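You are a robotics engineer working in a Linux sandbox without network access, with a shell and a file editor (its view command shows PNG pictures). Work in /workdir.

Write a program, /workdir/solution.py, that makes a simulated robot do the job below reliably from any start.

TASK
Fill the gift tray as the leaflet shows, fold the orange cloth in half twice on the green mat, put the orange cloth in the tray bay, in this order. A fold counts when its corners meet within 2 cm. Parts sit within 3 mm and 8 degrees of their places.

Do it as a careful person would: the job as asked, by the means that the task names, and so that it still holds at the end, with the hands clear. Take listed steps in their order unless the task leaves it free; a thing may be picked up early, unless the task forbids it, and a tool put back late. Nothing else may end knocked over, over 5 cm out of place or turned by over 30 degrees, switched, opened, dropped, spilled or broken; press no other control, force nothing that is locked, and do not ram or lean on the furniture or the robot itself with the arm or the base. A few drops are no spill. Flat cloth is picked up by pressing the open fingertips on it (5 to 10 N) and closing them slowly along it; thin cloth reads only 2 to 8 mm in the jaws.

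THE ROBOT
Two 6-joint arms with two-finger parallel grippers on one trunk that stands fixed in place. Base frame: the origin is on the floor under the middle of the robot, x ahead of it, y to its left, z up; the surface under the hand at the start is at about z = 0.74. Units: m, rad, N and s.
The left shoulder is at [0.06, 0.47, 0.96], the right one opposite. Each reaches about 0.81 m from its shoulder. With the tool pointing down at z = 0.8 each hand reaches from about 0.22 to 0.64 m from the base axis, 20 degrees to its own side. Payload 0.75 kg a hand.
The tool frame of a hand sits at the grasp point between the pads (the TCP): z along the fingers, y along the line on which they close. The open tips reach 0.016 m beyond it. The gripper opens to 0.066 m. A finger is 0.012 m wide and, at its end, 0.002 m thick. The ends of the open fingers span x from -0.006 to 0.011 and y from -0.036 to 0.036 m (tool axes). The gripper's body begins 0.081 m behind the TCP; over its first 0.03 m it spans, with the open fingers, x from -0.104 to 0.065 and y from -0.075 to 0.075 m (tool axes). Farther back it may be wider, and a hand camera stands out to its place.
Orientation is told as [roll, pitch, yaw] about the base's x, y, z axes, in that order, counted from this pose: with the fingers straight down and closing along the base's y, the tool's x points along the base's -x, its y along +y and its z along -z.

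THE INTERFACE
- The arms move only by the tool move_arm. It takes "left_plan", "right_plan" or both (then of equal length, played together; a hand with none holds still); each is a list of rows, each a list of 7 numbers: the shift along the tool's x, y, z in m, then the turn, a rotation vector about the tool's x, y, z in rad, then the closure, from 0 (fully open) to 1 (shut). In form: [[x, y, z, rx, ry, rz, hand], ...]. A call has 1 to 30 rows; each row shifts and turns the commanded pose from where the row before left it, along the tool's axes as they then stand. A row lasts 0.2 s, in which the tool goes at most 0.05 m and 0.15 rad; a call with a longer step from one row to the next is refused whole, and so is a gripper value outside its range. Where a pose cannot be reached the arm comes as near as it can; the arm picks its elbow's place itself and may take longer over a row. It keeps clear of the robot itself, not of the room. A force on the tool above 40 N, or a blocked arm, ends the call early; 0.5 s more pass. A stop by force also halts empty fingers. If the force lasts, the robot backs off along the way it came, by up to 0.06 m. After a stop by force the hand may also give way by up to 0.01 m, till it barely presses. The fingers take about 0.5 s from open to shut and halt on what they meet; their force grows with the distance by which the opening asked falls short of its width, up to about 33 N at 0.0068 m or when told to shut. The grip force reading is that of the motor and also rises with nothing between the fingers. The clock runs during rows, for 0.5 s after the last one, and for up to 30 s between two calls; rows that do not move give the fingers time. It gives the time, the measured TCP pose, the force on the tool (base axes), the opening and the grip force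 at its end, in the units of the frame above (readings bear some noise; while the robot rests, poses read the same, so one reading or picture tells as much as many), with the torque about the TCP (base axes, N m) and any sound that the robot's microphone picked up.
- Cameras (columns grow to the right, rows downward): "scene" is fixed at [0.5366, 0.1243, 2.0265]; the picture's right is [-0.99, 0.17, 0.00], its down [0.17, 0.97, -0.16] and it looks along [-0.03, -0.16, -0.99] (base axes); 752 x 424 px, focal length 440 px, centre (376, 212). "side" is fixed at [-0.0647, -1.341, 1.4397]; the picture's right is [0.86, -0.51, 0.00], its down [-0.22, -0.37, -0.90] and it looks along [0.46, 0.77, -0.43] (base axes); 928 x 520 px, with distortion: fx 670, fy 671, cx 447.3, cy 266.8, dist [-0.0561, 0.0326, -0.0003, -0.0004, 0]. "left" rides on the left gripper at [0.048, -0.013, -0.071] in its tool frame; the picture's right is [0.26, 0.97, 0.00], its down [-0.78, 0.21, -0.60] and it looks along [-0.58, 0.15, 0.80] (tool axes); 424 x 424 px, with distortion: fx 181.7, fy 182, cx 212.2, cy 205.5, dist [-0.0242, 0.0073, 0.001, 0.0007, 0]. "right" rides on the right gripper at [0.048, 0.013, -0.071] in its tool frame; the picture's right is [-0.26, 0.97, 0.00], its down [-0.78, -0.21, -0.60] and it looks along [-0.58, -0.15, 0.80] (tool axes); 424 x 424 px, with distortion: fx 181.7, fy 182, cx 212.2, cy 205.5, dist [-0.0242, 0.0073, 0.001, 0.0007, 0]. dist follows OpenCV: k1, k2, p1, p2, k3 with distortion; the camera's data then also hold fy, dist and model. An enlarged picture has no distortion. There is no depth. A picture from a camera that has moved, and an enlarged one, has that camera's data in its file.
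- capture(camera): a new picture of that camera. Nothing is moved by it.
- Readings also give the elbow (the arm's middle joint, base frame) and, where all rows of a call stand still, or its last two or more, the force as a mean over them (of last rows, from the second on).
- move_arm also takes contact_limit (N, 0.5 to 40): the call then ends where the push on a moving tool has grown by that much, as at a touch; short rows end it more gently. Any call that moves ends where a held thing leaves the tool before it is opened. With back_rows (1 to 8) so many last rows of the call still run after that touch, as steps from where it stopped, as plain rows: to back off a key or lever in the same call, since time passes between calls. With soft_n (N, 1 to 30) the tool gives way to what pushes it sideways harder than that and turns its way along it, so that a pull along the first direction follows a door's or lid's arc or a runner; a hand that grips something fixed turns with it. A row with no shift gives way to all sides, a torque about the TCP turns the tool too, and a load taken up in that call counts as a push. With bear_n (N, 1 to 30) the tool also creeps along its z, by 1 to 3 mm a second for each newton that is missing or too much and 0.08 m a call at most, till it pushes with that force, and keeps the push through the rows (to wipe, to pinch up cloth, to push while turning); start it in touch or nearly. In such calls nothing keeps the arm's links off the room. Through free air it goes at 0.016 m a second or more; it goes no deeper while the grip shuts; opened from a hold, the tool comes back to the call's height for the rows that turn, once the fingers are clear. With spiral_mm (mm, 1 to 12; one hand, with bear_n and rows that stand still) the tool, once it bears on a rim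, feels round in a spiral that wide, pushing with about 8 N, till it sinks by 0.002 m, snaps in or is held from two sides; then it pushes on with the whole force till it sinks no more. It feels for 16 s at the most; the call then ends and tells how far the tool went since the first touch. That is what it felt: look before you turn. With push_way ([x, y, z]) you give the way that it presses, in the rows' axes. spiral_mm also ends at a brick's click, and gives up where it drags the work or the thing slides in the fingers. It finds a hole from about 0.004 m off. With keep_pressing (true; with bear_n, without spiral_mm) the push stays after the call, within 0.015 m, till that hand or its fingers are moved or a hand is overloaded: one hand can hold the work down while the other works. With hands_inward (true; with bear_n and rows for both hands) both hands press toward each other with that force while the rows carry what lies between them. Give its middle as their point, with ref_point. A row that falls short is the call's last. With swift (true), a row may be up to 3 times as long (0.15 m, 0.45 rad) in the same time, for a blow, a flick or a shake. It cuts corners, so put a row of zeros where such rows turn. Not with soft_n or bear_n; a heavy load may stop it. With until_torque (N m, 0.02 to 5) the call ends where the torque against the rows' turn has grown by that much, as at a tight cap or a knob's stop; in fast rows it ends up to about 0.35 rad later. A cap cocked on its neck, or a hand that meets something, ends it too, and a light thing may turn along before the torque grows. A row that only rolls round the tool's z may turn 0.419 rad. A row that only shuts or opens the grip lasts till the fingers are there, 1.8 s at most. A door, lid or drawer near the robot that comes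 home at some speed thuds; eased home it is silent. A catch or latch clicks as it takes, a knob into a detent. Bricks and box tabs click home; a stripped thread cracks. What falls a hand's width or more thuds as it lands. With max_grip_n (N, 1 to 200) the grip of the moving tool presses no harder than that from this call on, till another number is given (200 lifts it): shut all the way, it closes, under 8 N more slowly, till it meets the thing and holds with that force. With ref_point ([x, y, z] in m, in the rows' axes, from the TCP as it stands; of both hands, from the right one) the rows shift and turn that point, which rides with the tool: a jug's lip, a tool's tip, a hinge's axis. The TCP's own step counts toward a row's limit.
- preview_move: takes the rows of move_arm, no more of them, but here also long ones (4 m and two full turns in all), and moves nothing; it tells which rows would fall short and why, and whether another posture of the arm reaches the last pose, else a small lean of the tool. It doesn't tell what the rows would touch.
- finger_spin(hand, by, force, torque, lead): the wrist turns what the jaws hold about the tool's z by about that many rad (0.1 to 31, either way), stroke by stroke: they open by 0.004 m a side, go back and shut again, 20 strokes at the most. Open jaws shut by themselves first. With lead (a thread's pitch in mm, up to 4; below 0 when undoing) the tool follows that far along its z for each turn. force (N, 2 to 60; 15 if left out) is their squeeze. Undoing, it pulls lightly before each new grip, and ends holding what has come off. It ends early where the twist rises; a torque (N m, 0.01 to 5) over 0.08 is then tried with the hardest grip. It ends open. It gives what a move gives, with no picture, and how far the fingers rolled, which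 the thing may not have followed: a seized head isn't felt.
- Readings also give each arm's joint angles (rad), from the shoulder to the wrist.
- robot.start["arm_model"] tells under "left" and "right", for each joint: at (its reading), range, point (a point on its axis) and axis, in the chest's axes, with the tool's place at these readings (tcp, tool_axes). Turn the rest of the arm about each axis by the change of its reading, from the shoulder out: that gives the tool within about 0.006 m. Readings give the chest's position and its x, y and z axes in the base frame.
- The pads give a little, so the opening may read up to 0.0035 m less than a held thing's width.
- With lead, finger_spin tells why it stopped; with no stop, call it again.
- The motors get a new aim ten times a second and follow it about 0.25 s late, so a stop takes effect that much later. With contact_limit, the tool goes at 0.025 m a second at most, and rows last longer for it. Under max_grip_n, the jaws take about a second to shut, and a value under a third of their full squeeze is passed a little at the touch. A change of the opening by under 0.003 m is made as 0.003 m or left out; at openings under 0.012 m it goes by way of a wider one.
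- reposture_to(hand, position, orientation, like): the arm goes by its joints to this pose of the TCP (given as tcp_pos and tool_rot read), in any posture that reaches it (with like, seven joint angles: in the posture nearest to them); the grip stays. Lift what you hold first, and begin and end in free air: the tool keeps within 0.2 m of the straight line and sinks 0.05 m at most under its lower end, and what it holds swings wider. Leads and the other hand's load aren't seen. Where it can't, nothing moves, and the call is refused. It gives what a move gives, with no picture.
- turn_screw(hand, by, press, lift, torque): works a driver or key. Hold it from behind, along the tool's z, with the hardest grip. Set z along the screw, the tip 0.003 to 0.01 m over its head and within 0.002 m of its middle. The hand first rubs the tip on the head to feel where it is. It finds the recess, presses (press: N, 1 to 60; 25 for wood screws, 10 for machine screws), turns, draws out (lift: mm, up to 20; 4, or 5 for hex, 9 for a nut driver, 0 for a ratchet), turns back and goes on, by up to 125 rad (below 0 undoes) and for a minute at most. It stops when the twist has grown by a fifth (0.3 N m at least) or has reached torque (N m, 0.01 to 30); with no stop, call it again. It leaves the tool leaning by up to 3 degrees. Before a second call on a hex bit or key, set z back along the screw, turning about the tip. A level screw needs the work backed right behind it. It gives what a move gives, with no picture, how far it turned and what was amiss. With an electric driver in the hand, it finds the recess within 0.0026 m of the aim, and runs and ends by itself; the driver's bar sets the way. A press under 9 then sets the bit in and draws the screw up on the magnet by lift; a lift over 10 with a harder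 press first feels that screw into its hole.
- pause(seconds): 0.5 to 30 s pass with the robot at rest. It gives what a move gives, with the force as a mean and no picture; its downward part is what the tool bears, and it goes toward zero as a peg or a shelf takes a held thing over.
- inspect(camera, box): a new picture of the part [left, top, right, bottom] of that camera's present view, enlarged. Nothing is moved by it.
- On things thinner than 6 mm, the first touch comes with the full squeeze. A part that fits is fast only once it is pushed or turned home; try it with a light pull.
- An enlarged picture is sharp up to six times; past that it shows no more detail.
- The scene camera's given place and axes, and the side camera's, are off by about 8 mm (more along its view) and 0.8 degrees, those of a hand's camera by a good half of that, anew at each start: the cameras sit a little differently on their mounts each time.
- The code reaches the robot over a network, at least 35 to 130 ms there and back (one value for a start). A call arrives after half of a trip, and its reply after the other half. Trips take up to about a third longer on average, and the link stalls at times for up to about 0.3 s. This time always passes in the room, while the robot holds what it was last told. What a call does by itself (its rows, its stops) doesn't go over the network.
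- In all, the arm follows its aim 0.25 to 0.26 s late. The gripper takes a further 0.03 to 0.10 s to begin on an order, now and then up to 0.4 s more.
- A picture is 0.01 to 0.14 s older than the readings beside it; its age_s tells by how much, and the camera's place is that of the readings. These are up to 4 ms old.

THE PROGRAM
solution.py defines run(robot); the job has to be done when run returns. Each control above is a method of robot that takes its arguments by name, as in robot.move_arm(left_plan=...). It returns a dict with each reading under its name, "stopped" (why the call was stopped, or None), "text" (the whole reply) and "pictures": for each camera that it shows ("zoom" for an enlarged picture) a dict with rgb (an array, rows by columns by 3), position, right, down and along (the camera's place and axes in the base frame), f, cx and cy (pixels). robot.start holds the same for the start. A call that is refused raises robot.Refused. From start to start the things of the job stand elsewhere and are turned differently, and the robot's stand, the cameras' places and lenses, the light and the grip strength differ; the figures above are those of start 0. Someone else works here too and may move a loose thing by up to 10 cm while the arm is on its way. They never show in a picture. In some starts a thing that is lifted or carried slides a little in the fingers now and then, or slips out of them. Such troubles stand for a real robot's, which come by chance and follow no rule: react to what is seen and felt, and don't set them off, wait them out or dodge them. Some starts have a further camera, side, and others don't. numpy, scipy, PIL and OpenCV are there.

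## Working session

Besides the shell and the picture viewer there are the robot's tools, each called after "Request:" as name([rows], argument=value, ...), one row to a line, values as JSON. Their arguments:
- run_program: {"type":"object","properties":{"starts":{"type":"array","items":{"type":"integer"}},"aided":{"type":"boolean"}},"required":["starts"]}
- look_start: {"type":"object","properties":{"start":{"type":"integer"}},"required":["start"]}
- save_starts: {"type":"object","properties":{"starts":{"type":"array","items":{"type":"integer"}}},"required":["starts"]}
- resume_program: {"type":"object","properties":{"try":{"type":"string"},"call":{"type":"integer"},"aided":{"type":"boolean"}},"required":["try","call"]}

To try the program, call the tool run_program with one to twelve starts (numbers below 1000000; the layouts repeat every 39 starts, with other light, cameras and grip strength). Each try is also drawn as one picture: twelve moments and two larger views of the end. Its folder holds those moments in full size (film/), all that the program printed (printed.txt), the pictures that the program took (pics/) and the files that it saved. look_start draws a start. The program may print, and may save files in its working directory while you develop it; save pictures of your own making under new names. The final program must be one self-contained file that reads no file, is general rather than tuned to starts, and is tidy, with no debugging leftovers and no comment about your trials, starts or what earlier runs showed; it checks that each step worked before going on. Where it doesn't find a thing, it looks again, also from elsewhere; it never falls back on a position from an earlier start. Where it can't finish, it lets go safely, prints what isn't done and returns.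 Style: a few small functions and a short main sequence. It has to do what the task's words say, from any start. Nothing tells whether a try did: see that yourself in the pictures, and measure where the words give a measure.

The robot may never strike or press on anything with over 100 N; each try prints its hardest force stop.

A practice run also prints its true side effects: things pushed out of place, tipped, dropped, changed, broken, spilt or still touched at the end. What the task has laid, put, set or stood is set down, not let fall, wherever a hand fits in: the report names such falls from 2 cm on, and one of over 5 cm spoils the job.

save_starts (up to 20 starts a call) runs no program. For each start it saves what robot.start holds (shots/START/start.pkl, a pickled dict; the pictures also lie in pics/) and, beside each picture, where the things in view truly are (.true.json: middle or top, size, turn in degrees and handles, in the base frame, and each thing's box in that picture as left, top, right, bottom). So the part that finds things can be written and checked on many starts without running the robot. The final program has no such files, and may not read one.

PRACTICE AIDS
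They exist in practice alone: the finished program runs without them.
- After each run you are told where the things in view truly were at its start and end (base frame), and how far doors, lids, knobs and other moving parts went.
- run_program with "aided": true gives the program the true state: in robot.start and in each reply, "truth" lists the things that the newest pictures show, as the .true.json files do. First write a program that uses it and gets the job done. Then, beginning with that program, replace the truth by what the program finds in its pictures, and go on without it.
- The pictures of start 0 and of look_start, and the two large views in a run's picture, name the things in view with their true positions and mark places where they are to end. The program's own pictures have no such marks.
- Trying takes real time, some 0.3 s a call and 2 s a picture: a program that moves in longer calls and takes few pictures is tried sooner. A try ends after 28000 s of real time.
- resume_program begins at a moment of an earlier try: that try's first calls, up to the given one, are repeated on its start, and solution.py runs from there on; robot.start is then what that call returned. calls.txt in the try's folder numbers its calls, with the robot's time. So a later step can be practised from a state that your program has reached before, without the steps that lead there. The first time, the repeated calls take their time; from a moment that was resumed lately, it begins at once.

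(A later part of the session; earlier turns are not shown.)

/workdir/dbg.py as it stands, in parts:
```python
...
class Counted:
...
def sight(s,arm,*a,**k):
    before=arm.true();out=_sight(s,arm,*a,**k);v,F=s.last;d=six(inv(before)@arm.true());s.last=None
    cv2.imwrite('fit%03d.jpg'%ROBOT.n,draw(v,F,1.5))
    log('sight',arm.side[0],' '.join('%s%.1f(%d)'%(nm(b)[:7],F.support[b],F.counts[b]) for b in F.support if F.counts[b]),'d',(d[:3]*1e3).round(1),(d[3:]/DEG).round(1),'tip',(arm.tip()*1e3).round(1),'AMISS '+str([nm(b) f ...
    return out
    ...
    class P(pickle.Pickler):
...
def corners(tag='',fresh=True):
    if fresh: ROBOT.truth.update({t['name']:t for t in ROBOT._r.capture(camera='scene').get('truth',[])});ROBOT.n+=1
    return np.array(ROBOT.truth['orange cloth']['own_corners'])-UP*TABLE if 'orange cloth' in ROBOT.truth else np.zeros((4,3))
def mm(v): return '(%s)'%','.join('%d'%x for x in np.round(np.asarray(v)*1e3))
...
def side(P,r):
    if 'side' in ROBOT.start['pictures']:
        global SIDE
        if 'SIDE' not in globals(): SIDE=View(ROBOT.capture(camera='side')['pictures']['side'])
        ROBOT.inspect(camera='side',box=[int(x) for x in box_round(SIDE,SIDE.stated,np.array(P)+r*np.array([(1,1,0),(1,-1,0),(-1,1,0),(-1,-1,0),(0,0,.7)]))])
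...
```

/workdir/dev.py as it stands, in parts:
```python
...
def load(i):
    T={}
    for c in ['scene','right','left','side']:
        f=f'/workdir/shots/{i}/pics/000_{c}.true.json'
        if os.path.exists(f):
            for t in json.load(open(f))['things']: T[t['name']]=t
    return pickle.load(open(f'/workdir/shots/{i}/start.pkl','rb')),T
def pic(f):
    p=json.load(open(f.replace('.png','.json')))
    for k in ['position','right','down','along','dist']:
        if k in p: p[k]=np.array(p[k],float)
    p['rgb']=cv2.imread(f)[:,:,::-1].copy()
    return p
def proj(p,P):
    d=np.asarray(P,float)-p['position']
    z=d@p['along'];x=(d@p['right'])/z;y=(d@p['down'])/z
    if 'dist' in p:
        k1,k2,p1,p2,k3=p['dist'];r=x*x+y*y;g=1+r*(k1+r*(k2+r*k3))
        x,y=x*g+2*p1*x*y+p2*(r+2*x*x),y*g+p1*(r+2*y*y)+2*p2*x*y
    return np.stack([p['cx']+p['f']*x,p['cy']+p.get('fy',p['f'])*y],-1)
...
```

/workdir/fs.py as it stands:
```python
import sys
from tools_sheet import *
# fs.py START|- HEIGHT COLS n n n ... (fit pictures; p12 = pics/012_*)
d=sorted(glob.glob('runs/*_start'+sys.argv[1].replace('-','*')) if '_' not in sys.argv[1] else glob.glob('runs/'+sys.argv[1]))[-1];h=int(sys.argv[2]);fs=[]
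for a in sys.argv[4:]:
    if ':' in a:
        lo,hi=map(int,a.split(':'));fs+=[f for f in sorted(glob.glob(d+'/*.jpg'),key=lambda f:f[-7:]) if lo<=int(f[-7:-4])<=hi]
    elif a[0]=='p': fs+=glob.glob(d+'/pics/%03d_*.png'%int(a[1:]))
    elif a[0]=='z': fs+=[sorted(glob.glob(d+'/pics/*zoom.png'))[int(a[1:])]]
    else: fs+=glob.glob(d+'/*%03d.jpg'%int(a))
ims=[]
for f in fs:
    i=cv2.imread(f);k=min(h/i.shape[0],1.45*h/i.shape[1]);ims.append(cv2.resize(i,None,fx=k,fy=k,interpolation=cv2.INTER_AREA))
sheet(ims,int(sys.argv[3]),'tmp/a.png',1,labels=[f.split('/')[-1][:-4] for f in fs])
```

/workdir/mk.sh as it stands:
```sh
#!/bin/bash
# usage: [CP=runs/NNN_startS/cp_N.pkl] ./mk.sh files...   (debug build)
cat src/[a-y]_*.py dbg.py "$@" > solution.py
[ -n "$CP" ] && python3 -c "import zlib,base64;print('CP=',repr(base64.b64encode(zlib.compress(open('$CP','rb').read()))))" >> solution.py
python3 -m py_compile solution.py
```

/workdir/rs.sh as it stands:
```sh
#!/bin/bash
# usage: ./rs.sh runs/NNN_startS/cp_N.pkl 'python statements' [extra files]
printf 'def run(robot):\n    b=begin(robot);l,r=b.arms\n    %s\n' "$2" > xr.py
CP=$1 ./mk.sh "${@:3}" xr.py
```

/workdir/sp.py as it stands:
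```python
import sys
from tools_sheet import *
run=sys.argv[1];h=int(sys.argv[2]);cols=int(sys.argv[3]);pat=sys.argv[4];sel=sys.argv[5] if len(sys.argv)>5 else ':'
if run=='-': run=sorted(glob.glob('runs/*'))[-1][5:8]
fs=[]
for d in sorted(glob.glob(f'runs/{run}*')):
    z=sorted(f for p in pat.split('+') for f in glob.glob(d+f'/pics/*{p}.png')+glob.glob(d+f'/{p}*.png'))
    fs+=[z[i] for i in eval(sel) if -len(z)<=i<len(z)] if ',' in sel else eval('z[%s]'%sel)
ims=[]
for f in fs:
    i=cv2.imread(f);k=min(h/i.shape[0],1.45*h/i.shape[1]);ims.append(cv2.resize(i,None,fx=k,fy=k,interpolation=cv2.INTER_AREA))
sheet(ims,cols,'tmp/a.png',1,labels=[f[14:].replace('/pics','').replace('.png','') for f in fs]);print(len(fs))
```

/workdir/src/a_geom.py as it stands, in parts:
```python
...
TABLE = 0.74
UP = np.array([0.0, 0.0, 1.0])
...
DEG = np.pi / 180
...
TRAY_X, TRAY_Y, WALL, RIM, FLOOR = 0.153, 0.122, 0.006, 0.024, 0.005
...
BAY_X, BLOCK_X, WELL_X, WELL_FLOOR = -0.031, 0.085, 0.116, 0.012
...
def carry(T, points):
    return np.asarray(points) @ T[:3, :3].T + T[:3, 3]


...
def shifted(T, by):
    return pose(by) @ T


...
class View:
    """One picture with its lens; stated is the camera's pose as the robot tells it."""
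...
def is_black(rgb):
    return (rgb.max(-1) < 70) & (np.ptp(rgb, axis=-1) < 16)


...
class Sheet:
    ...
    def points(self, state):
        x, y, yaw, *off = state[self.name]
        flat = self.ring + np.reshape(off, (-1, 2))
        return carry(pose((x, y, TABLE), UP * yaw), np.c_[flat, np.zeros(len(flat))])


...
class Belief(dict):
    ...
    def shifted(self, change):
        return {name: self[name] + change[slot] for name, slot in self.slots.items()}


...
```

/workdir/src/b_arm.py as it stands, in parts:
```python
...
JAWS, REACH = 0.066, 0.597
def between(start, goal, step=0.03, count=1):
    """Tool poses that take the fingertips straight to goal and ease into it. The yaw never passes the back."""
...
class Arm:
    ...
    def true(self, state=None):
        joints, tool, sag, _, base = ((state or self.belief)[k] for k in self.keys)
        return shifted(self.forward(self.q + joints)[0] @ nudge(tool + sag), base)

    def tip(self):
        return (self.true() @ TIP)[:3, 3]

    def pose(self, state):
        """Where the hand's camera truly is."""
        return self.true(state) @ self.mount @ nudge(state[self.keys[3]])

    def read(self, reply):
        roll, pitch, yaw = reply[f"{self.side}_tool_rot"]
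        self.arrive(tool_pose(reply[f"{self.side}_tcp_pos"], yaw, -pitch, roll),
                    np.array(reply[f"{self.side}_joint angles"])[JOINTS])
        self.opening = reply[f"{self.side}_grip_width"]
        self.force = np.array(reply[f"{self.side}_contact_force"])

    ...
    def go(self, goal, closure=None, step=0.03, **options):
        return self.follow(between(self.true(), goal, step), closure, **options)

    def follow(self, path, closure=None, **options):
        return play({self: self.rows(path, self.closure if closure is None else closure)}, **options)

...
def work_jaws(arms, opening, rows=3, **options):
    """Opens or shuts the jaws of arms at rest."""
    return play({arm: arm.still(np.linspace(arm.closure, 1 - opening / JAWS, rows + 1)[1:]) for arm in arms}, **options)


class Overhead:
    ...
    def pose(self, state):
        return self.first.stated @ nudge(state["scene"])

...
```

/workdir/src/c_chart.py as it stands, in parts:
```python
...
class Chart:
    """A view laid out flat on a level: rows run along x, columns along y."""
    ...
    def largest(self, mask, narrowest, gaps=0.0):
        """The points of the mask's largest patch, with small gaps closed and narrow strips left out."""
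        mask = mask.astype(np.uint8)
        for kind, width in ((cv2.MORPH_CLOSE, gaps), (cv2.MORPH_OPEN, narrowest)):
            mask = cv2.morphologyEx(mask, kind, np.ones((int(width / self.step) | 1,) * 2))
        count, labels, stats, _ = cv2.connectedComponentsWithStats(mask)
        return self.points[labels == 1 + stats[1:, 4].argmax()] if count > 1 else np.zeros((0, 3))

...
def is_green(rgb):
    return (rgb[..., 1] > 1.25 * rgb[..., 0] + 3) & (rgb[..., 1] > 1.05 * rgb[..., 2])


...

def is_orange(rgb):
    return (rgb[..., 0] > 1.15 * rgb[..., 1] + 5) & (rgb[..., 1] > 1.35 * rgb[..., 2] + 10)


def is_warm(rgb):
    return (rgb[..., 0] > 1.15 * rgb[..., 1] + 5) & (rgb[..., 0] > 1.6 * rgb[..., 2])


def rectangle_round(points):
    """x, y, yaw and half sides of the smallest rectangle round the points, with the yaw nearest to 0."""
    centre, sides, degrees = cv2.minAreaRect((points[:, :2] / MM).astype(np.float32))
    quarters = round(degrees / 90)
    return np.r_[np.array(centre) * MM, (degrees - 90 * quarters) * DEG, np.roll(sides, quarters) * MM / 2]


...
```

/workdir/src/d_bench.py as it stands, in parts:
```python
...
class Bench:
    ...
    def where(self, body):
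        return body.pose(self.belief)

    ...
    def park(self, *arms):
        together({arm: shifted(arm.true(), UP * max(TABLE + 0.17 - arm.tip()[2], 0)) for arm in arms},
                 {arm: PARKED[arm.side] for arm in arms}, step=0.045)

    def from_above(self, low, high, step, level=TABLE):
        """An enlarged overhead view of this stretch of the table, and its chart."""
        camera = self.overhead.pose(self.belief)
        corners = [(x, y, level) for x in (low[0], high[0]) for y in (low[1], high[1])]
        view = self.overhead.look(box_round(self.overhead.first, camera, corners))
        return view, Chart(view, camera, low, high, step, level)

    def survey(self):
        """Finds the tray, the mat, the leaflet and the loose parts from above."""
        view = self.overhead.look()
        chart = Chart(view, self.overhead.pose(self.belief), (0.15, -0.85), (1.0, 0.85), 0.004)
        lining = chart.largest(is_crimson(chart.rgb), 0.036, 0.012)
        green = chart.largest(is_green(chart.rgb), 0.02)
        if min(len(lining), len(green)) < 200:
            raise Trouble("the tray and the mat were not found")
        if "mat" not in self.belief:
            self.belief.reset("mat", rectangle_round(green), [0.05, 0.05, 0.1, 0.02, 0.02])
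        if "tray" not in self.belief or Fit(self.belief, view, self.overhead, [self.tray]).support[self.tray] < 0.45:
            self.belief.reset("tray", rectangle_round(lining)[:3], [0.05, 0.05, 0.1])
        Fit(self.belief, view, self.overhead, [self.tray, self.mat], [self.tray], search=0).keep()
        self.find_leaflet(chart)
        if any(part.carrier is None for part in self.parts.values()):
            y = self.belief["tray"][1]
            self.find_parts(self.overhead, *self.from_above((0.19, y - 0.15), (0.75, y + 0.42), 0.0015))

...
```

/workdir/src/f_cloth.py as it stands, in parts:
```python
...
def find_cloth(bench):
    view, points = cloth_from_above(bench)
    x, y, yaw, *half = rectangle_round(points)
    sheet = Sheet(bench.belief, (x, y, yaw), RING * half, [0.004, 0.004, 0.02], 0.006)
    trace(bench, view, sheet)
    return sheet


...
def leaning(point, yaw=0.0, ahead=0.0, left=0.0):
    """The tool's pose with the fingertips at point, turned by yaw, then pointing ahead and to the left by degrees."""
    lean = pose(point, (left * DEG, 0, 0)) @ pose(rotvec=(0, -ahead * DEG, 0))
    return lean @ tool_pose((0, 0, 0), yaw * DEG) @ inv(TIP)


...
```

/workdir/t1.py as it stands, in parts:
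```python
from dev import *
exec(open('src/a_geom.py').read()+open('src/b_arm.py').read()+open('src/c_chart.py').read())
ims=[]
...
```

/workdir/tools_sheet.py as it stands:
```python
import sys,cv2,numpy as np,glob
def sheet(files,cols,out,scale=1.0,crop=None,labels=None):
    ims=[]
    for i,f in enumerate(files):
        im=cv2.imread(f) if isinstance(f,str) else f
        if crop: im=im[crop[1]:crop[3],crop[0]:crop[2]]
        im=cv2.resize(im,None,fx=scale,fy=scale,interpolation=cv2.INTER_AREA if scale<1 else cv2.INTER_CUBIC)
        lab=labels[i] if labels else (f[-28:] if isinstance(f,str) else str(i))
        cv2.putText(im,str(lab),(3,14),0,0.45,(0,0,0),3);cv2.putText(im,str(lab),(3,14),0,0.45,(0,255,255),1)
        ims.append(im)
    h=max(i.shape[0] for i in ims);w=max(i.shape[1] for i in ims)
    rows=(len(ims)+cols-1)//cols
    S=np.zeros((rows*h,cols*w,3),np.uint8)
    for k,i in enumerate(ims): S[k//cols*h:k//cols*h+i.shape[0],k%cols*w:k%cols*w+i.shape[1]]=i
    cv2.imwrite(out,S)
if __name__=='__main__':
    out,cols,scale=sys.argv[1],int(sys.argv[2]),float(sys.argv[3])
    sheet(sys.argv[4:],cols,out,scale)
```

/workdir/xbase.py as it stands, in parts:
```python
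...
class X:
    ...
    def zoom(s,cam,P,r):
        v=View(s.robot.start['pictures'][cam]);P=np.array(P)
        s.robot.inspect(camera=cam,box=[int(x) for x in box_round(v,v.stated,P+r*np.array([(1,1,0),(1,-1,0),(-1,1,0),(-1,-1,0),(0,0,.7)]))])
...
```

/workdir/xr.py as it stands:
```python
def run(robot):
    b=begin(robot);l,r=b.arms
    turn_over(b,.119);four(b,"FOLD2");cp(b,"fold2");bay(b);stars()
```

View /workdir/tmp/a.png

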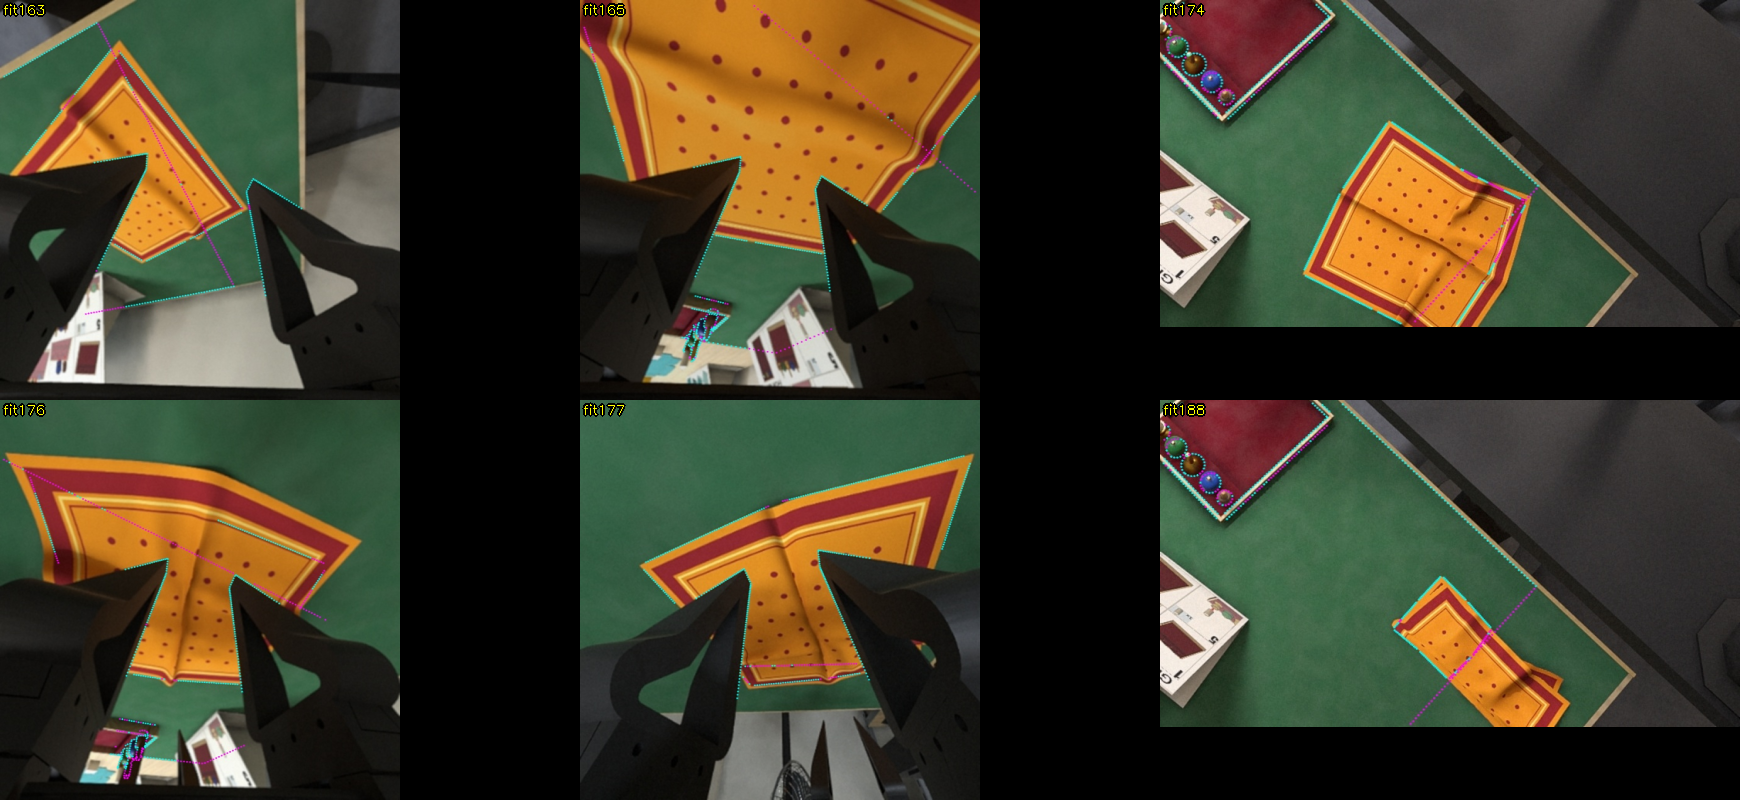

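```bash
cd /workdir; ls runs/081_start20/pics | head -12; python3 - <<'EOF'
from dev import *
ims=[]
for i in range(39):
    s,T=load(i);p=s['pictures']['scene'];m=T['green mat'];C=np.array(T['orange cloth']['own_corners'])
    # visible y range at several x
    out=[]
    for x in (.3,.45):
        ys=np.arange(0,.7,.005);uv=proj(p,np.c_[np.full(len(ys),x),ys,np.full(len(ys),.74)]);ok=(uv>0).all(1)&(uv<p['rgb'].shape[1::-1]).all(1);out.append(ys[ok].max().round(2))
    uv=proj(p,C);print(i,m['top'][:2],m['size'],'vis y',out,'cloth',T['orange cloth']['centre'][:2],'yaw %d'%np.degrees(np.arctan2(*(C[2]-C[1])[1::-1])),'corners in',((uv>2).all(1)&(uv<np.array(p['rgb'].shape[1::-1])-2).all(1)).sum(), 'side' in s['pictures'])
EOF
python3 fs.py 081_start20 560 2 p2 p3 p4
```

```text
000_left.json
000_left.png
000_right.json
000_right.png
000_scene.json
000_scene.png
000_side.json
000_side.png
002_scene.json
002_scene.png
003_zoom.json
003_zoom.png
0 [0.547, -0.08] [1.08, 0.68] vis y [np.float64(0.55), np.float64(0.52)] cloth [0.4, 0.147] yaw -2 corners in 4 True
1 [0.547, 0.02] [1.08, 0.68] vis y [np.float64(0.7), np.float64(0.7)] cloth [0.484, 0.206] yaw -2 corners in 4 True
2 [0.547, -0.13] [1.08, 0.68] vis y [np.float64(0.7), np.float64(0.6)] cloth [0.407, 0.073] yaw 3 corners in 4 True
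3 [0.547, -0.08] [1.08, 0.68] vis y [np.float64(0.5), np.float64(0.67)] cloth [0.448, 0.125] yaw 9 corners in 4 True
4 [0.547, 0.02] [1.08, 0.68] vis y [np.float64(0.7), np.float64(0.7)] cloth [0.451, 0.258] yaw -6 corners in 4 True
5 [0.547, -0.08] [1.08, 0.68] vis y [np.float64(0.7), np.float64(0.7)] cloth [0.451, 0.092] yaw 5 corners in 4 True
6 [0.547, 0.02] [1.08, 0.68] vis y [np.float64(0.7), np.float64(0.7)] cloth [0.452, 0.245] yaw -6 corners in 3 True
7 [0.547, -0.08] [1.08, 0.68] vis y [np.float64(0.7), np.float64(0.7)] cloth [0.491, 0.099] yaw 3 corners in 4 True
8 [0.547, -0.08] [1.08, 0.68] vis y [np.float64(0.58), np.float64(0.36)] cloth [0.426, 0.134] yaw -3 corners in 3 True
9 [0.547, 0.02] [1.08, 0.68] vis y [np.float64(0.7), np.float64(0.66)] cloth [0.429, 0.229] yaw 13 corners in 4 True
10 [0.547, -0.08] [1.08, 0.68] vis y [np.float64(0.52), np.float64(0.42)] cloth [0.398, 0.139] yaw 3 corners in 4 True
11 [0.547, -0.08] [1.08, 0.68] vis y [np.float64(0.65), np.float64(0.62)] cloth [0.433, 0.137] yaw 16 corners in 4 True
12 [0.547, -0.08] [1.08, 0.68] vis y [np.float64(0.7), np.float64(0.7)] cloth [0.423, 0.176] yaw -3 corners in 4 True
13 [0.547, -0.08] [1.08, 0.68] vis y [np.float64(0.7), np.float64(0.7)] cloth [0.431, 0.154] yaw 5 corners in 4 True
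14 [0.547, -0.08] [1.08, 0.68] vis y [np.float64(0.59), np.float64(0.56)] cloth [0.413, 0.159] yaw 5 corners in 4 True
15 [0.597, -0.13] [1.08, 0.68] vis y [np.float64(0.62), np.float64(0.66)] cloth [0.448, 0.077] yaw 4 corners in 4 True
16 [0.547, 0.02] [1.08, 0.68] vis y [np.float64(0.7), np.float64(0.7)] cloth [0.434, 0.256] yaw -6 corners in 4 True
17 [0.547, 0.02] [1.08, 0.68] vis y [np.float64(0.7), np.float64(0.7)] cloth [0.441, 0.24] yaw 4 corners in 4 True
18 [0.547, -0.08] [1.08, 0.68] vis y [np.float64(0.64), np.float64(0.7)] cloth [0.438, 0.14] yaw -5 corners in 4 True
19 [0.547, -0.08] [1.08, 0.68] vis y [np.float64(0.52), np.float64(0.42)] cloth [0.402, 0.143] yaw 7 corners in 4 True
20 [0.547, -0.18] [1.08, 0.68] vis y [np.float64(0.38), np.float64(0.24)] cloth [0.436, 0.045] yaw 15 corners in 3 True
21 [0.547, -0.13] [1.08, 0.68] vis y [np.float64(0.68), np.float64(0.68)] cloth [0.483, 0.07] yaw 6 corners in 4 True
22 [0.547, -0.08] [1.08, 0.68] vis y [np.float64(0.7), np.float64(0.66)] cloth [0.458, 0.154] yaw 14 corners in 4 True
23 [0.547, 0.02] [1.08, 0.68] vis y [np.float64(0.7), np.float64(0.7)] cloth [0.424, 0.258] yaw -9 corners in 4 True
24 [0.547, -0.08] [1.08, 0.68] vis y [np.float64(0.7), np.float64(0.7)] cloth [0.406, 0.128] yaw 11 corners in 4 True
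25 [0.547, -0.08] [1.08, 0.68] vis y [np.float64(0.7), np.float64(0.7)] cloth [0.396, 0.109] yaw 5 corners in 4 True
26 [0.597, -0.13] [1.08, 0.68] vis y [np.float64(0.7), np.float64(0.7)] cloth [0.529, 0.063] yaw 0 corners in 4 True
27 [0.597, -0.18] [1.08, 0.68] vis y [np.float64(0.53), np.float64(0.34)] cloth [0.486, 0.018] yaw 3 corners in 3 True
28 [0.547, -0.08] [1.08, 0.68] vis y [np.float64(0.48), np.float64(0.59)] cloth [0.423, 0.163] yaw 12 corners in 4 True
29 [0.547, -0.08] [1.08, 0.68] vis y [np.float64(0.53), np.float64(0.46)] cloth [0.423, 0.166] yaw 9 corners in 4 True
30 [0.547, -0.18] [1.08, 0.68] vis y [np.float64(0.7), np.float64(0.7)] cloth [0.439, 0.009] yaw 4 corners in 4 True
31 [0.547, -0.08] [1.08, 0.68] vis y [np.float64(0.7), np.float64(0.64)] cloth [0.408, 0.159] yaw 12 corners in 4 True
32 [0.547, 0.02] [1.08, 0.68] vis y [np.float64(0.6), np.float64(0.48)] cloth [0.452, 0.218] yaw 8 corners in 3 True
33 [0.547, 0.02] [1.08, 0.68] vis y [np.float64(0.7), np.float64(0.7)] cloth [0.42, 0.234] yaw -6 corners in 4 True
34 [0.547, -0.08] [1.08, 0.68] vis y [np.float64(0.5), np.float64(0.38)] cloth [0.406, 0.141] yaw 0 corners in 3 True
35 [0.547, -0.08] [1.08, 0.68] vis y [np.float64(0.7), np.float64(0.7)] cloth [0.467, 0.124] yaw 4 corners in 4 True
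36 [0.547, -0.08] [1.08, 0.68] vis y [np.float64(0.7), np.float64(0.7)] cloth [0.47, 0.129] yaw 5 corners in 4 True
37 [0.547, -0.08] [1.08, 0.68] vis y [np.float64(0.7), np.float64(0.7)] cloth [0.453, 0.147] yaw -15 corners in 4 True
38 [0.547, -0.08] [1.08, 0.68] vis y [np.float64(0.7), np.float64(0.7)] cloth [0.429, 0.117] yaw -6 corners in 4 True
```

View /workdir/tmp/a.png

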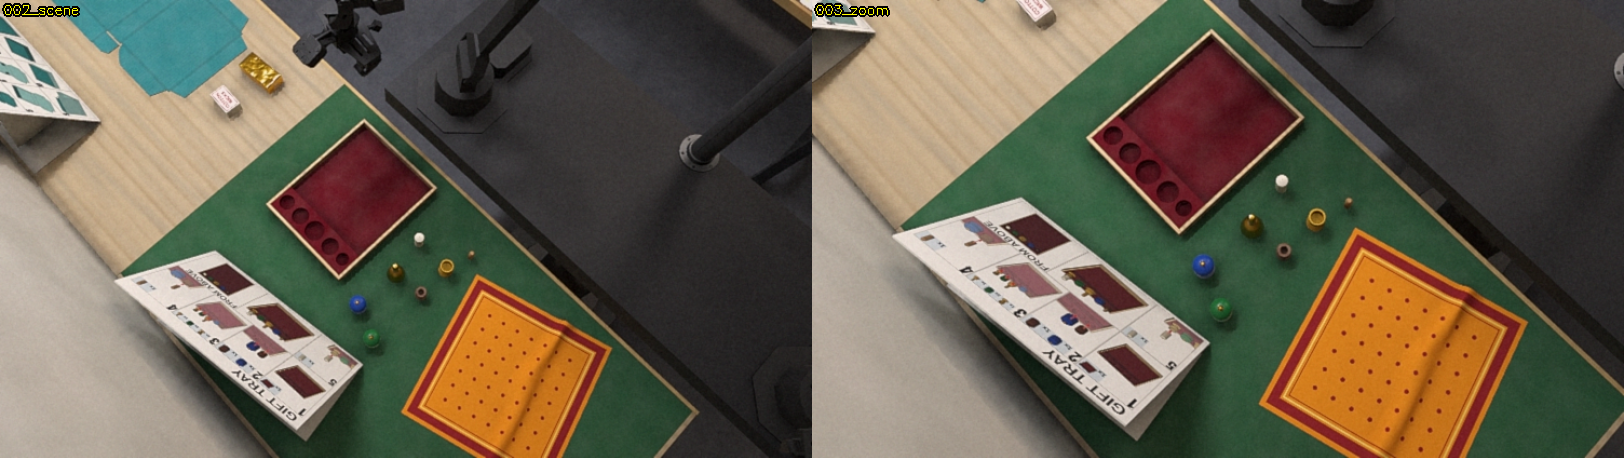

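```bash
cd /workdir; python3 - <<'EOF'
p='src/d_bench.py';s=open(p).read()
s=s.replace("green = chart.largest(is_green(chart.rgb), 0.02)","green = chart.largest(is_green(chart.rgb) | is_vivid(chart.rgb), 0.02, 0.012)")
open(p,'w').write(s)
p='src/c_chart.py';s=open(p).read()
old=s[s.index('def is_orange'):s.index('def is_warm')]
s=s.replace(old,'''def is_vivid(rgb):
    return rgb[..., 0] > 2.2 * rgb[..., 1:].min(-1) + 8


''')
open(p,'w').write(s)
EOF
grep -n is_orange src/*.py; cat > tmp/q.py <<'EOF'
import sys;sys.path.insert(0,'.')
from dev import *
exec(''.join(open(f).read() for f in sorted(glob.glob('src/[a-c]_*.py'))))
for f in sorted(glob.glob('runs/0[78]*/pics/002_scene.png')):
    i=int(f.split('start')[1].split('/')[0])%39;m=load(i)[1]['green mat']['top']
    v=View(pic(f));c=Chart(v,v.stated,(0.15,-.85),(1,.85),.004)
    r=rectangle_round(c.largest(is_green(c.rgb)|is_vivid(c.rgb),.02,.012));print(f[5:17],(r-[m[0],m[1],0,.34,.54]).round(3))
EOF
python3 tmp/q.py; awk '$1>=195 && $1<=225' runs/081_start1/log.txt | cut -c1-220; python3 sp.py 081_start1 330 5 right+left -8:
```

```text
081_start1/p [ 0.02  -0.005 -0.009 -0.005 -0.006]
081_start20/ [-0.005  0.     0.    -0.008 -0.01 ]
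081_start26/ [ 0.003 -0.006  0.     0.002  0.002]
081_start27/ [ 0.009 -0.016 -0.013 -0.001 -0.004]
081_start7/p [ 0.007  0.004 -0.    -0.     0.002]
081_start8/p [-0.017  0.02   0.    -0.016 -0.002]
083_start20/ [-0.005  0.     0.    -0.008 -0.01 ]
083_start27/ [ 0.009 -0.016 -0.013 -0.001 -0.004]
083_start7/p [ 0.007  0.004 -0.    -0.     0.002]
083_start8/p [-0.017  0.02   0.    -0.016 -0.002]
195 * laid right (312,-38,1) (1,8,1) left (286,299,0) (3,4,0) w [0.0196, 0.0202]
195 checkpoint fold1
199 sight l fing0.9(181) h01.0(2) h11.0(25) h21.0(29) h31.0(25) h50.9(38) h60.7(22) h71.0(19) mat1.0(19) d [-1.7 -2.5  1.2] [-0.2 -0.3  0.3] tip [450.9   5.9 818.2] AMISS ['h4']
199 strip (319,-42,0) (295,303,0) far right (9,-23,0)
203 checkpoint sail 0.129
205 sight r tray0.9(33) fing1.0(177) stand1.0(21) stick1.0(6) mat0.6(116) d [-0.2 -0.8  0.3] [-0.2 -0.1 -0. ] tip [356.7 -81.2 826. ] 
209 STOP stopped in row 5 (right hand): the force on the tool passed its limit at 40 N (the readings are from after the stop); the commanded pose is now the measured one
210 STOP stopped in row 6 (right hand): the force on the tool passed its limit at 40 N (the readings are from after the stop); the commanded pose is now the measured one
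212 checkpoint scooped
217 * seen False Y (310,52) ear (-10,7,16)
220 * seen (6,-3) Y (313,74) ear (-10,5,15)
221 checkpoint laid
225 * FOLD2 C3 (304,74,0) (5,6,1) (38,9,1) (26,8,1) max 39 w [0.0199, 0.0202]
8
```

View /workdir/tmp/a.png

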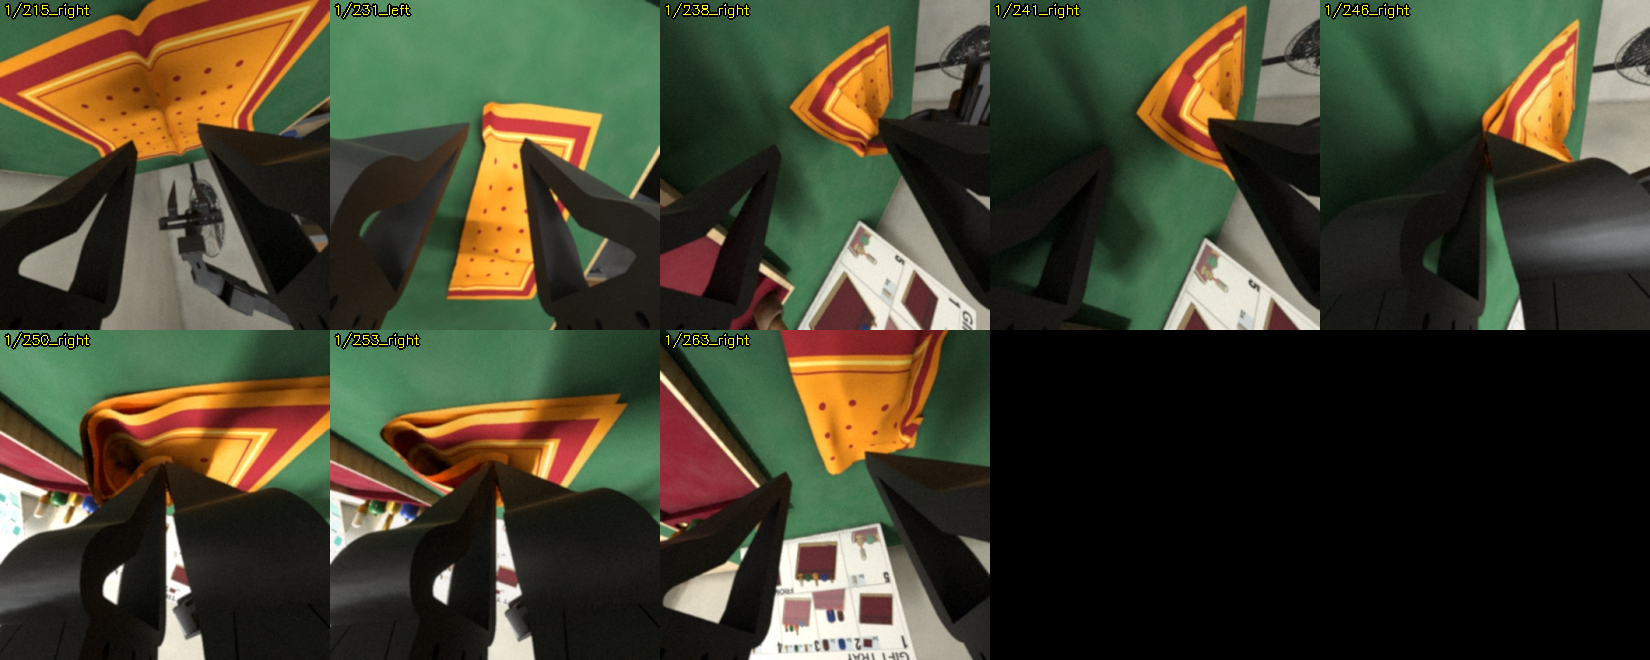

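```bash
cd /workdir; grep -h "FOLD2\|shut\|drag\|BAY\|checkpoint fold2\|checkpoint fold1\|square" runs/081_start{1,26,27}/log.txt | cut -c1-150; python3 - <<'EOF'
from tools_sheet import *
ims=[]
for s in (1,26,27):
    z=sorted(glob.glob(f'runs/081_start{s}/pics/*zoom.png'))
    for f in (z[-3],z[-1]):
        i=cv2.imread(f);k=min(400/i.shape[0],560/i.shape[1]);ims.append(cv2.resize(i,None,fx=k,fy=k,interpolation=cv2.INTER_AREA))
sheet(ims[::2]+ims[1::2],3,'tmp/a.png',1)
EOF
```

```text
195 checkpoint fold1
225 * FOLD2 C3 (304,74,0) (5,6,1) (38,9,1) (26,8,1) max 39 w [0.0199, 0.0202]
226 checkpoint fold2
227 square (314,82) (313,11) (312,-57) (393,-60) (471,-57) (476,9) (477,74) (394,79)
232 * shut C3 (304,70,0) (4,7,1) (36,12,1) (23,10,0) max 37 w [0.0199, 0.0022]
235 * drag C3 (312,-193,5) (-27,-18,3) (0,-17,5) (-14,-21,2) max 32 w [0.0199, 0.0022]
239 * BAY C3 (311,-193,5) (-27,-18,1) (0,-15,5) (-16,-22,1) max 32 w [0.0199, 0.0244]
204 checkpoint fold1
234 * FOLD2 C3 (318,57,0) (-6,5,1) (14,13,0) (18,19,0) max 27 w [0.0199, 0.0202]
235 checkpoint fold2
236 square (311,83) (316,-2) (322,-82) (398,-78) (481,-68) (478,-2) (466,70) (397,69)
241 * shut C3 (315,49,0) (-8,3,3) (11,13,0) (10,17,0) max 23 w [0.0199, 0.0022]
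244 * drag C3 (375,-339,6) (-25,-1,-1) (-9,-10,6) (-19,-10,5) max 25 w [0.0199, 0.0022]
248 * BAY C3 (373,-339,5) (-28,-1,0) (-13,-9,1) (-31,-11,6) max 33 w [0.0199, 0.0238]
347 checkpoint fold1
377 * FOLD2 C3 (315,52,0) (5,4,1) (1,1,1) (5,9,1) max 10 w [0.0194, 0.0199]
378 checkpoint fold2
379 square (314,63) (313,-16) (307,-85) (389,-87) (465,-88) (471,-17) (472,50) (389,56)
384 * shut C3 (311,42,0) (4,4,1) (0,1,1) (1,9,1) max 9 w [0.0194, 0.0022]
387 * drag C3 (350,-401,5) (-13,-7,1) (-19,-14,1) (-19,-11,1) max 23 w [0.0194, 0.0022]
391 * BAY C3 (350,-402,5) (-15,-7,1) (-20,-13,1) (-21,-9,1) max 23 w [0.0194, 0.024]
```

View /workdir/tmp/a.png

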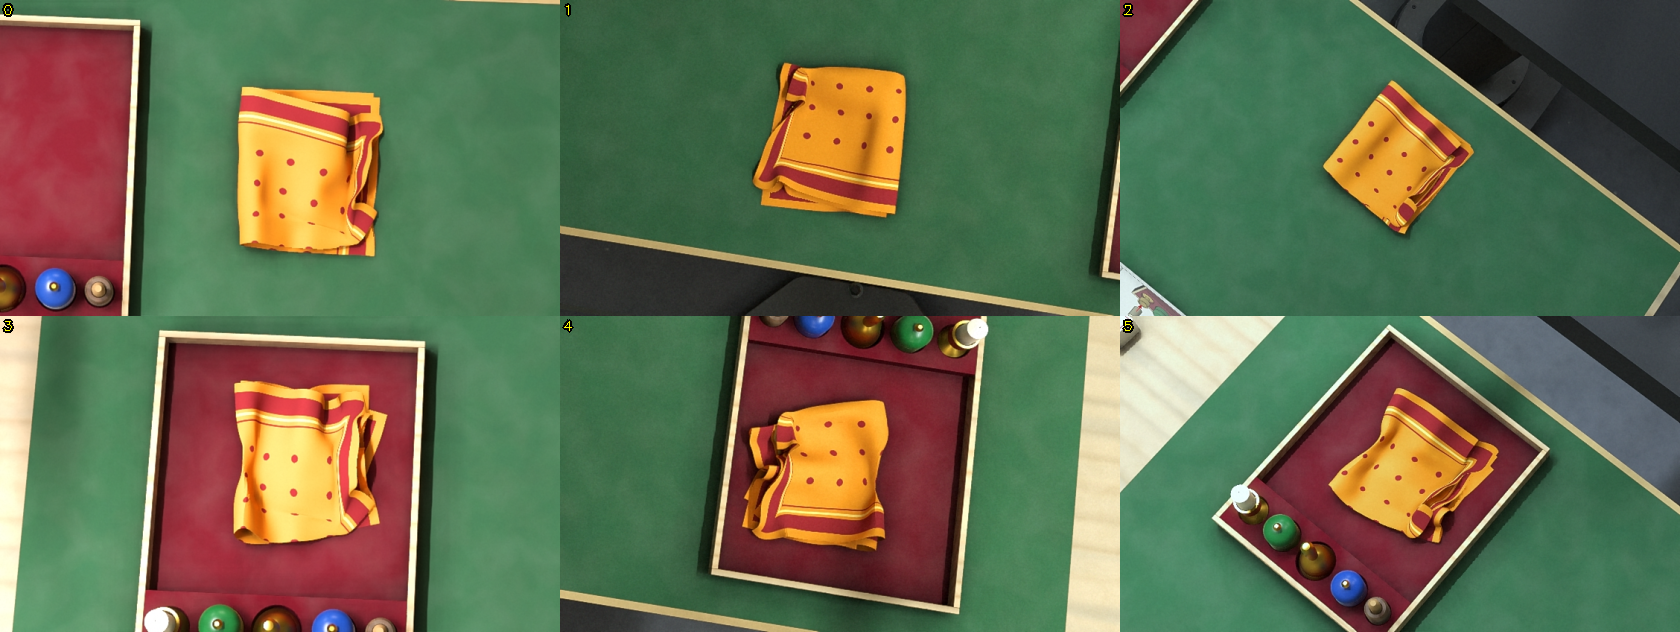

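```bash
cd /workdir; cat > z2.py <<'EOF'
def rel(b,tag,first=[]):
    C=corners();D=C[:3]-C[3]
    if not first: first.append(D)
    print(tag,'C3',mm(C[3][:2]),*[mm((d-f)[:2]) for d,f in zip(D,first[0])],'max %d'%(1e3*max(np.linalg.norm(p-q) for p in C for q in C)),b.right.opening)
def peek(b,r=.16):
    side([b.right.tip()*(1,1,0)+(0,.07,TABLE)],r)
def grab(b,along=.5,inside=.035,opening=.05,height=-.002,yaw=0):
    arm,sheet=b.right,find_cloth(b);b.last=None;P=sheet.points(b.belief);fold=P[3].copy();fold[0]=P[2,0]+along*(P[4,0]-P[2,0])
    def jaws(o,h): return leaning(fold+pose(rotvec=UP*yaw*DEG)[:3,:3]@(0,inside-o/2,h),yaw,10)
    rel(b,'start');arm.go(jaws(opening,.1),1-opening/JAWS,step=.04);b.sight(arm)
    arm.follow(between(arm.true(),jaws(opening,.02),.015)+between(jaws(opening,.02),jaws(opening,height),.004))
    O=np.r_[np.linspace(opening,0,13)[1:],0,0];arm.follow([jaws(w,height) for w in O],1-O/JAWS);rel(b,'shut');peek(b)
def drag(b,way,step=.012,lean=10):
    """way: (dx from the bay's middle or None, y from the near wall, height, yaw)"""
    arm=b.right;s=arm.tip();bay=carry(b.where(b.tray),(BAY_X,0,FLOOR))
    for dx,y,h,yaw in way:
        arm.go(leaning((s[0] if dx is None else bay[0]+dx,s[1]-.01 if y is None else bay[1]+TRAY_Y+y,TABLE+h),yaw,lean),step=step);rel(b,'y %s h %s'%(y,h));peek(b)
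    work_jaws([arm],.024,3);arm.go(shifted(arm.true(),UP*.05),step=.01);b.park(arm);rel(b,'END')
    x,y=b.belief['tray'][:2];b.from_above((x-.16,y-.13),(x+.1,y+.13),.01)
EOF
./rs.sh runs/081_start27/cp_378.pkl 'grab(b);drag(b,[(None,None,.04,0),(0,.13,.04,0),(0,.01,.04,0),(0,-.07,.04,0),(0,-.13,.02,0),(0,-.16,.011,0)])' z2.py
```

```text
(no output)
```

Request:
resume_program(try="081_start27", call=378, aided=true)

```text
start 27: the program crashed; ended at 486 s after 1 calls; force stops 0; side effects: none; picture: runs/084_start27/film.png
truly, at the start (base frame, m): incense stand middle [0.525, -0.314, 0.757], turned -153.0 degrees; blue powder jar middle [0.499, -0.257, 0.765], turned -121.0 degrees; brass bell middle [0.665, -0.249, 0.779], turned 115.0 degrees; green powder jar middle [0.668, -0.36, 0.765], turned 100.0 degrees; brass candlestick middle [0.395, -0.237, 0.763], turned -125.0 degrees; white candle middle [0.453, -0.316, 0.765], turned 129.0 degrees; stubby incense stick middle [0.568, -0.272, 0.758], turned 13.0 degrees; orange cloth middle [0.486, 0.018, 0.742], its own corners [[0.305, 0.17, 0.74], [0.327, -0.158, 0.74], [0.667, -0.136, 0.74], [0.644, 0.193, 0.74]], 100% lying open; green mat top [0.597, -0.18, 0.74], turned -90.0 degrees; tray bay top [0.415, -0.485, 0.745], turned -90.0 degrees; red-lined gift tray middle [0.446, -0.485, 0.752], turned -90.0 degrees
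truly, at the end (base frame, m): incense stand middle [0.562, -0.393, 0.769], turned -145.0 degrees; blue powder jar middle [0.563, -0.433, 0.777], turned -123.0 degrees; brass bell middle [0.561, -0.485, 0.791], turned 25.0 degrees; green powder jar middle [0.562, -0.533, 0.777], turned 145.0 degrees; brass candlestick middle [0.562, -0.58, 0.775], turned -122.0 degrees; white candle middle [0.562, -0.58, 0.807], turned 129.0 degrees; stubby incense stick middle [0.561, -0.394, 0.792], turned 13.0 degrees; orange cloth middle [0.395, -0.012, 0.746], its own corners [[0.32, 0.056, 0.741], [0.316, 0.053, 0.741], [0.32, 0.061, 0.741], [0.315, 0.052, 0.74]], 22% lying open; green mat top [0.597, -0.18, 0.74], turned -90.0 degrees; tray bay top [0.415, -0.486, 0.745], turned -90.0 degrees; floor fan vanes middle [0.497, 0.684, 0.99], turned to 0.0 degrees (shut 0.0, open 180.0); red-lined gift tray middle [0.446, -0.486, 0.752], turned -90.0 degrees; gold parcel middle [0.387, -0.875, 0.757], turned -85.0 degrees; wick packet middle [0.497, -0.875, 0.755], turned -93.0 degrees
truly, parts that move: floor fan vanes turns from 0 (shut) to 180 (open) degrees: 0 at the start, 0 to 0 on the way, 0 at the end; teal box lid flap turns from 90 (shut) to 0 (open) degrees: 0 at the start, 0 to 0 on the way, 0 at the end
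Traceback (most recent call last):
  File "solution.py", line 1413, in run
    grab(b);drag(b,[(None,None,.04,0),(0,.13,.04,0),(0,.01,.04,0),(0,-.07,.04,0),(0,-.13,.02,0),(0,-.16,.011,0)])
    ~~~~^^^
  File "solution.py", line 1399, in grab
    arm,sheet=b.right,find_cloth(b);b.last=None;P=sheet.points(b.belief);fold=P[3].copy();fold[0]=P[2,0]+along*(P[4,0]-P[2,0])
                      ~~~~~~~~~~^^^
  File "solution.py", line 1087, in find_cloth
    view, points = cloth_from_above(bench)
                   ~~~~~~~~~~~~~~~~^^^^^^^
  File "solution.py", line 1076, in cloth_from_above
    raise Trouble("the cloth was not found on the mat")
<run_path>.Trouble: the cloth was not found on the mat
```

```bash
cd /workdir; python3 sp.py - 330 4 zoom -8:
```

```text
2
```

View /workdir/tmp/a.png

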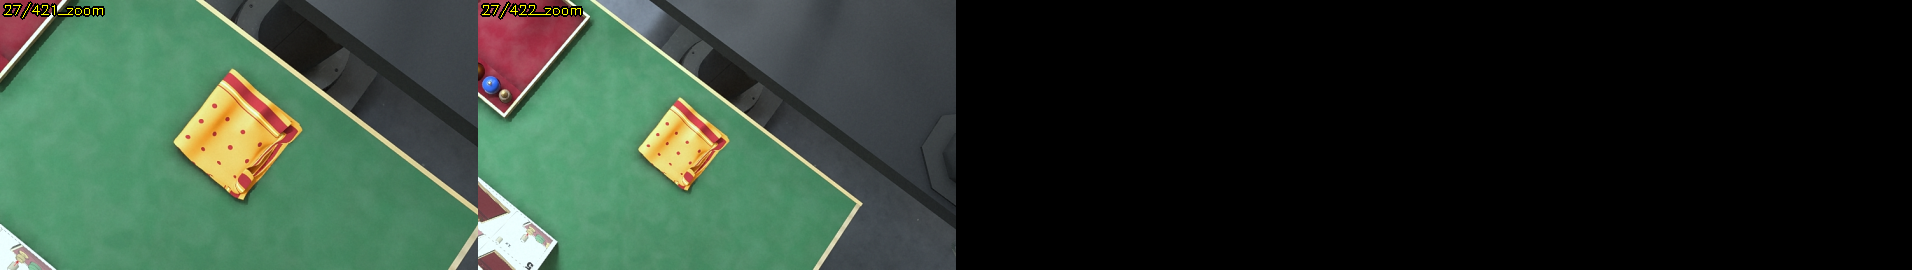

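```bash
cd /workdir; cat > tmp/q.py <<'EOF'
import sys;sys.path.insert(0,'.')
from dev import *
exec(''.join(open(f).read() for f in sorted(glob.glob('src/[a-c]_*.py'))))
im=cv2.imread('runs/084_start27/pics/422_zoom.png')[:,:,::-1];h,w=im.shape[:2];print(im.shape,im[int(h*.48),int(w*.42)],im[int(h*.55),int(w*.40)],im[int(h*.3),int(w*.2)])
print(open('runs/084_start27/pics/422_zoom.json').read()[:50])
rows=[]
for i in range(40):
    s,T=load(i);c=np.array(T['orange cloth']['centre'])
    for cam in ('scene','left','right'):
        v=View(s['pictures'][cam]);ch=Chart(v,v.stated,c-.11,c+.11,.004);rgb=ch.rgb[ch.seen&~is_black(ch.rgb)];rgb=rgb[rgb[:,0]>1.3*rgb[:,2]]
        if len(rgb)>500: m=np.percentile(rgb,80,axis=0);rows.append((m[0]/m[1],m[0]/m[2],*m,i))
rows=np.array(rows);np.set_printoptions(suppress=True,precision=2);print(rows[np.argsort(rows[:,0])][[0,1,2,3,4,5,-2,-1]]);print(rows[np.argsort(rows[:,1])][:3],rows[:,2].min())
EOF
python3 tmp/q.py; ls runs/084_start27/pics | head; ls runs/081_start27/pics | tail -12
```

```text
(424, 752, 3) [237 168  56] [237 208 106] [102 170 133]
{"position": [0.6519, -0.1205, 2.0446], "right": [
[[  1.     1.45 254.67 254.59 175.72  11.  ]
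 [  1.14   2.79 254.84 223.94  91.25   2.  ]
 [  1.18   2.28 254.88 216.79 111.81  21.  ]
 [  1.2    3.03 254.89 212.17  84.14  34.  ]
 [  1.2    2.56 254.67 211.62  99.35  38.  ]
 [  1.22   2.98 254.84 209.63  85.57  15.  ]
 [  1.74   7.15 223.45 128.27  31.25   5.  ]
 [  1.75   7.54 215.93 123.14  28.64   4.  ]]
[[  1.     1.45 254.67 254.59 175.72  11.  ]
 [  1.18   2.28 254.88 216.79 111.81  21.  ]
 [  1.2    2.56 254.67 211.62  99.35  38.  ]] 174.78782653808594
421_zoom.json
421_zoom.png
422_zoom.json
422_zoom.png
419_zoom.json
419_zoom.png
421_right.json
421_right.png
424_scene.json
424_scene.png
427_scene.json
427_scene.png
431_scene.json
431_scene.png
432_zoom.json
432_zoom.png
```

```bash
cd /workdir; python3 - <<'EOF'
from tools_sheet import *
ims=[cv2.imread(f) for f in ['shots/11/pics/000_scene.png','shots/2/pics/000_scene.png']]
ims+=[cv2.imread(f) for f in ['shots/11/pics/000_left.png','shots/11/pics/000_right.png']]
sheet(ims,2,'tmp/a.png',1)
EOF
```

```text
(no output)
```

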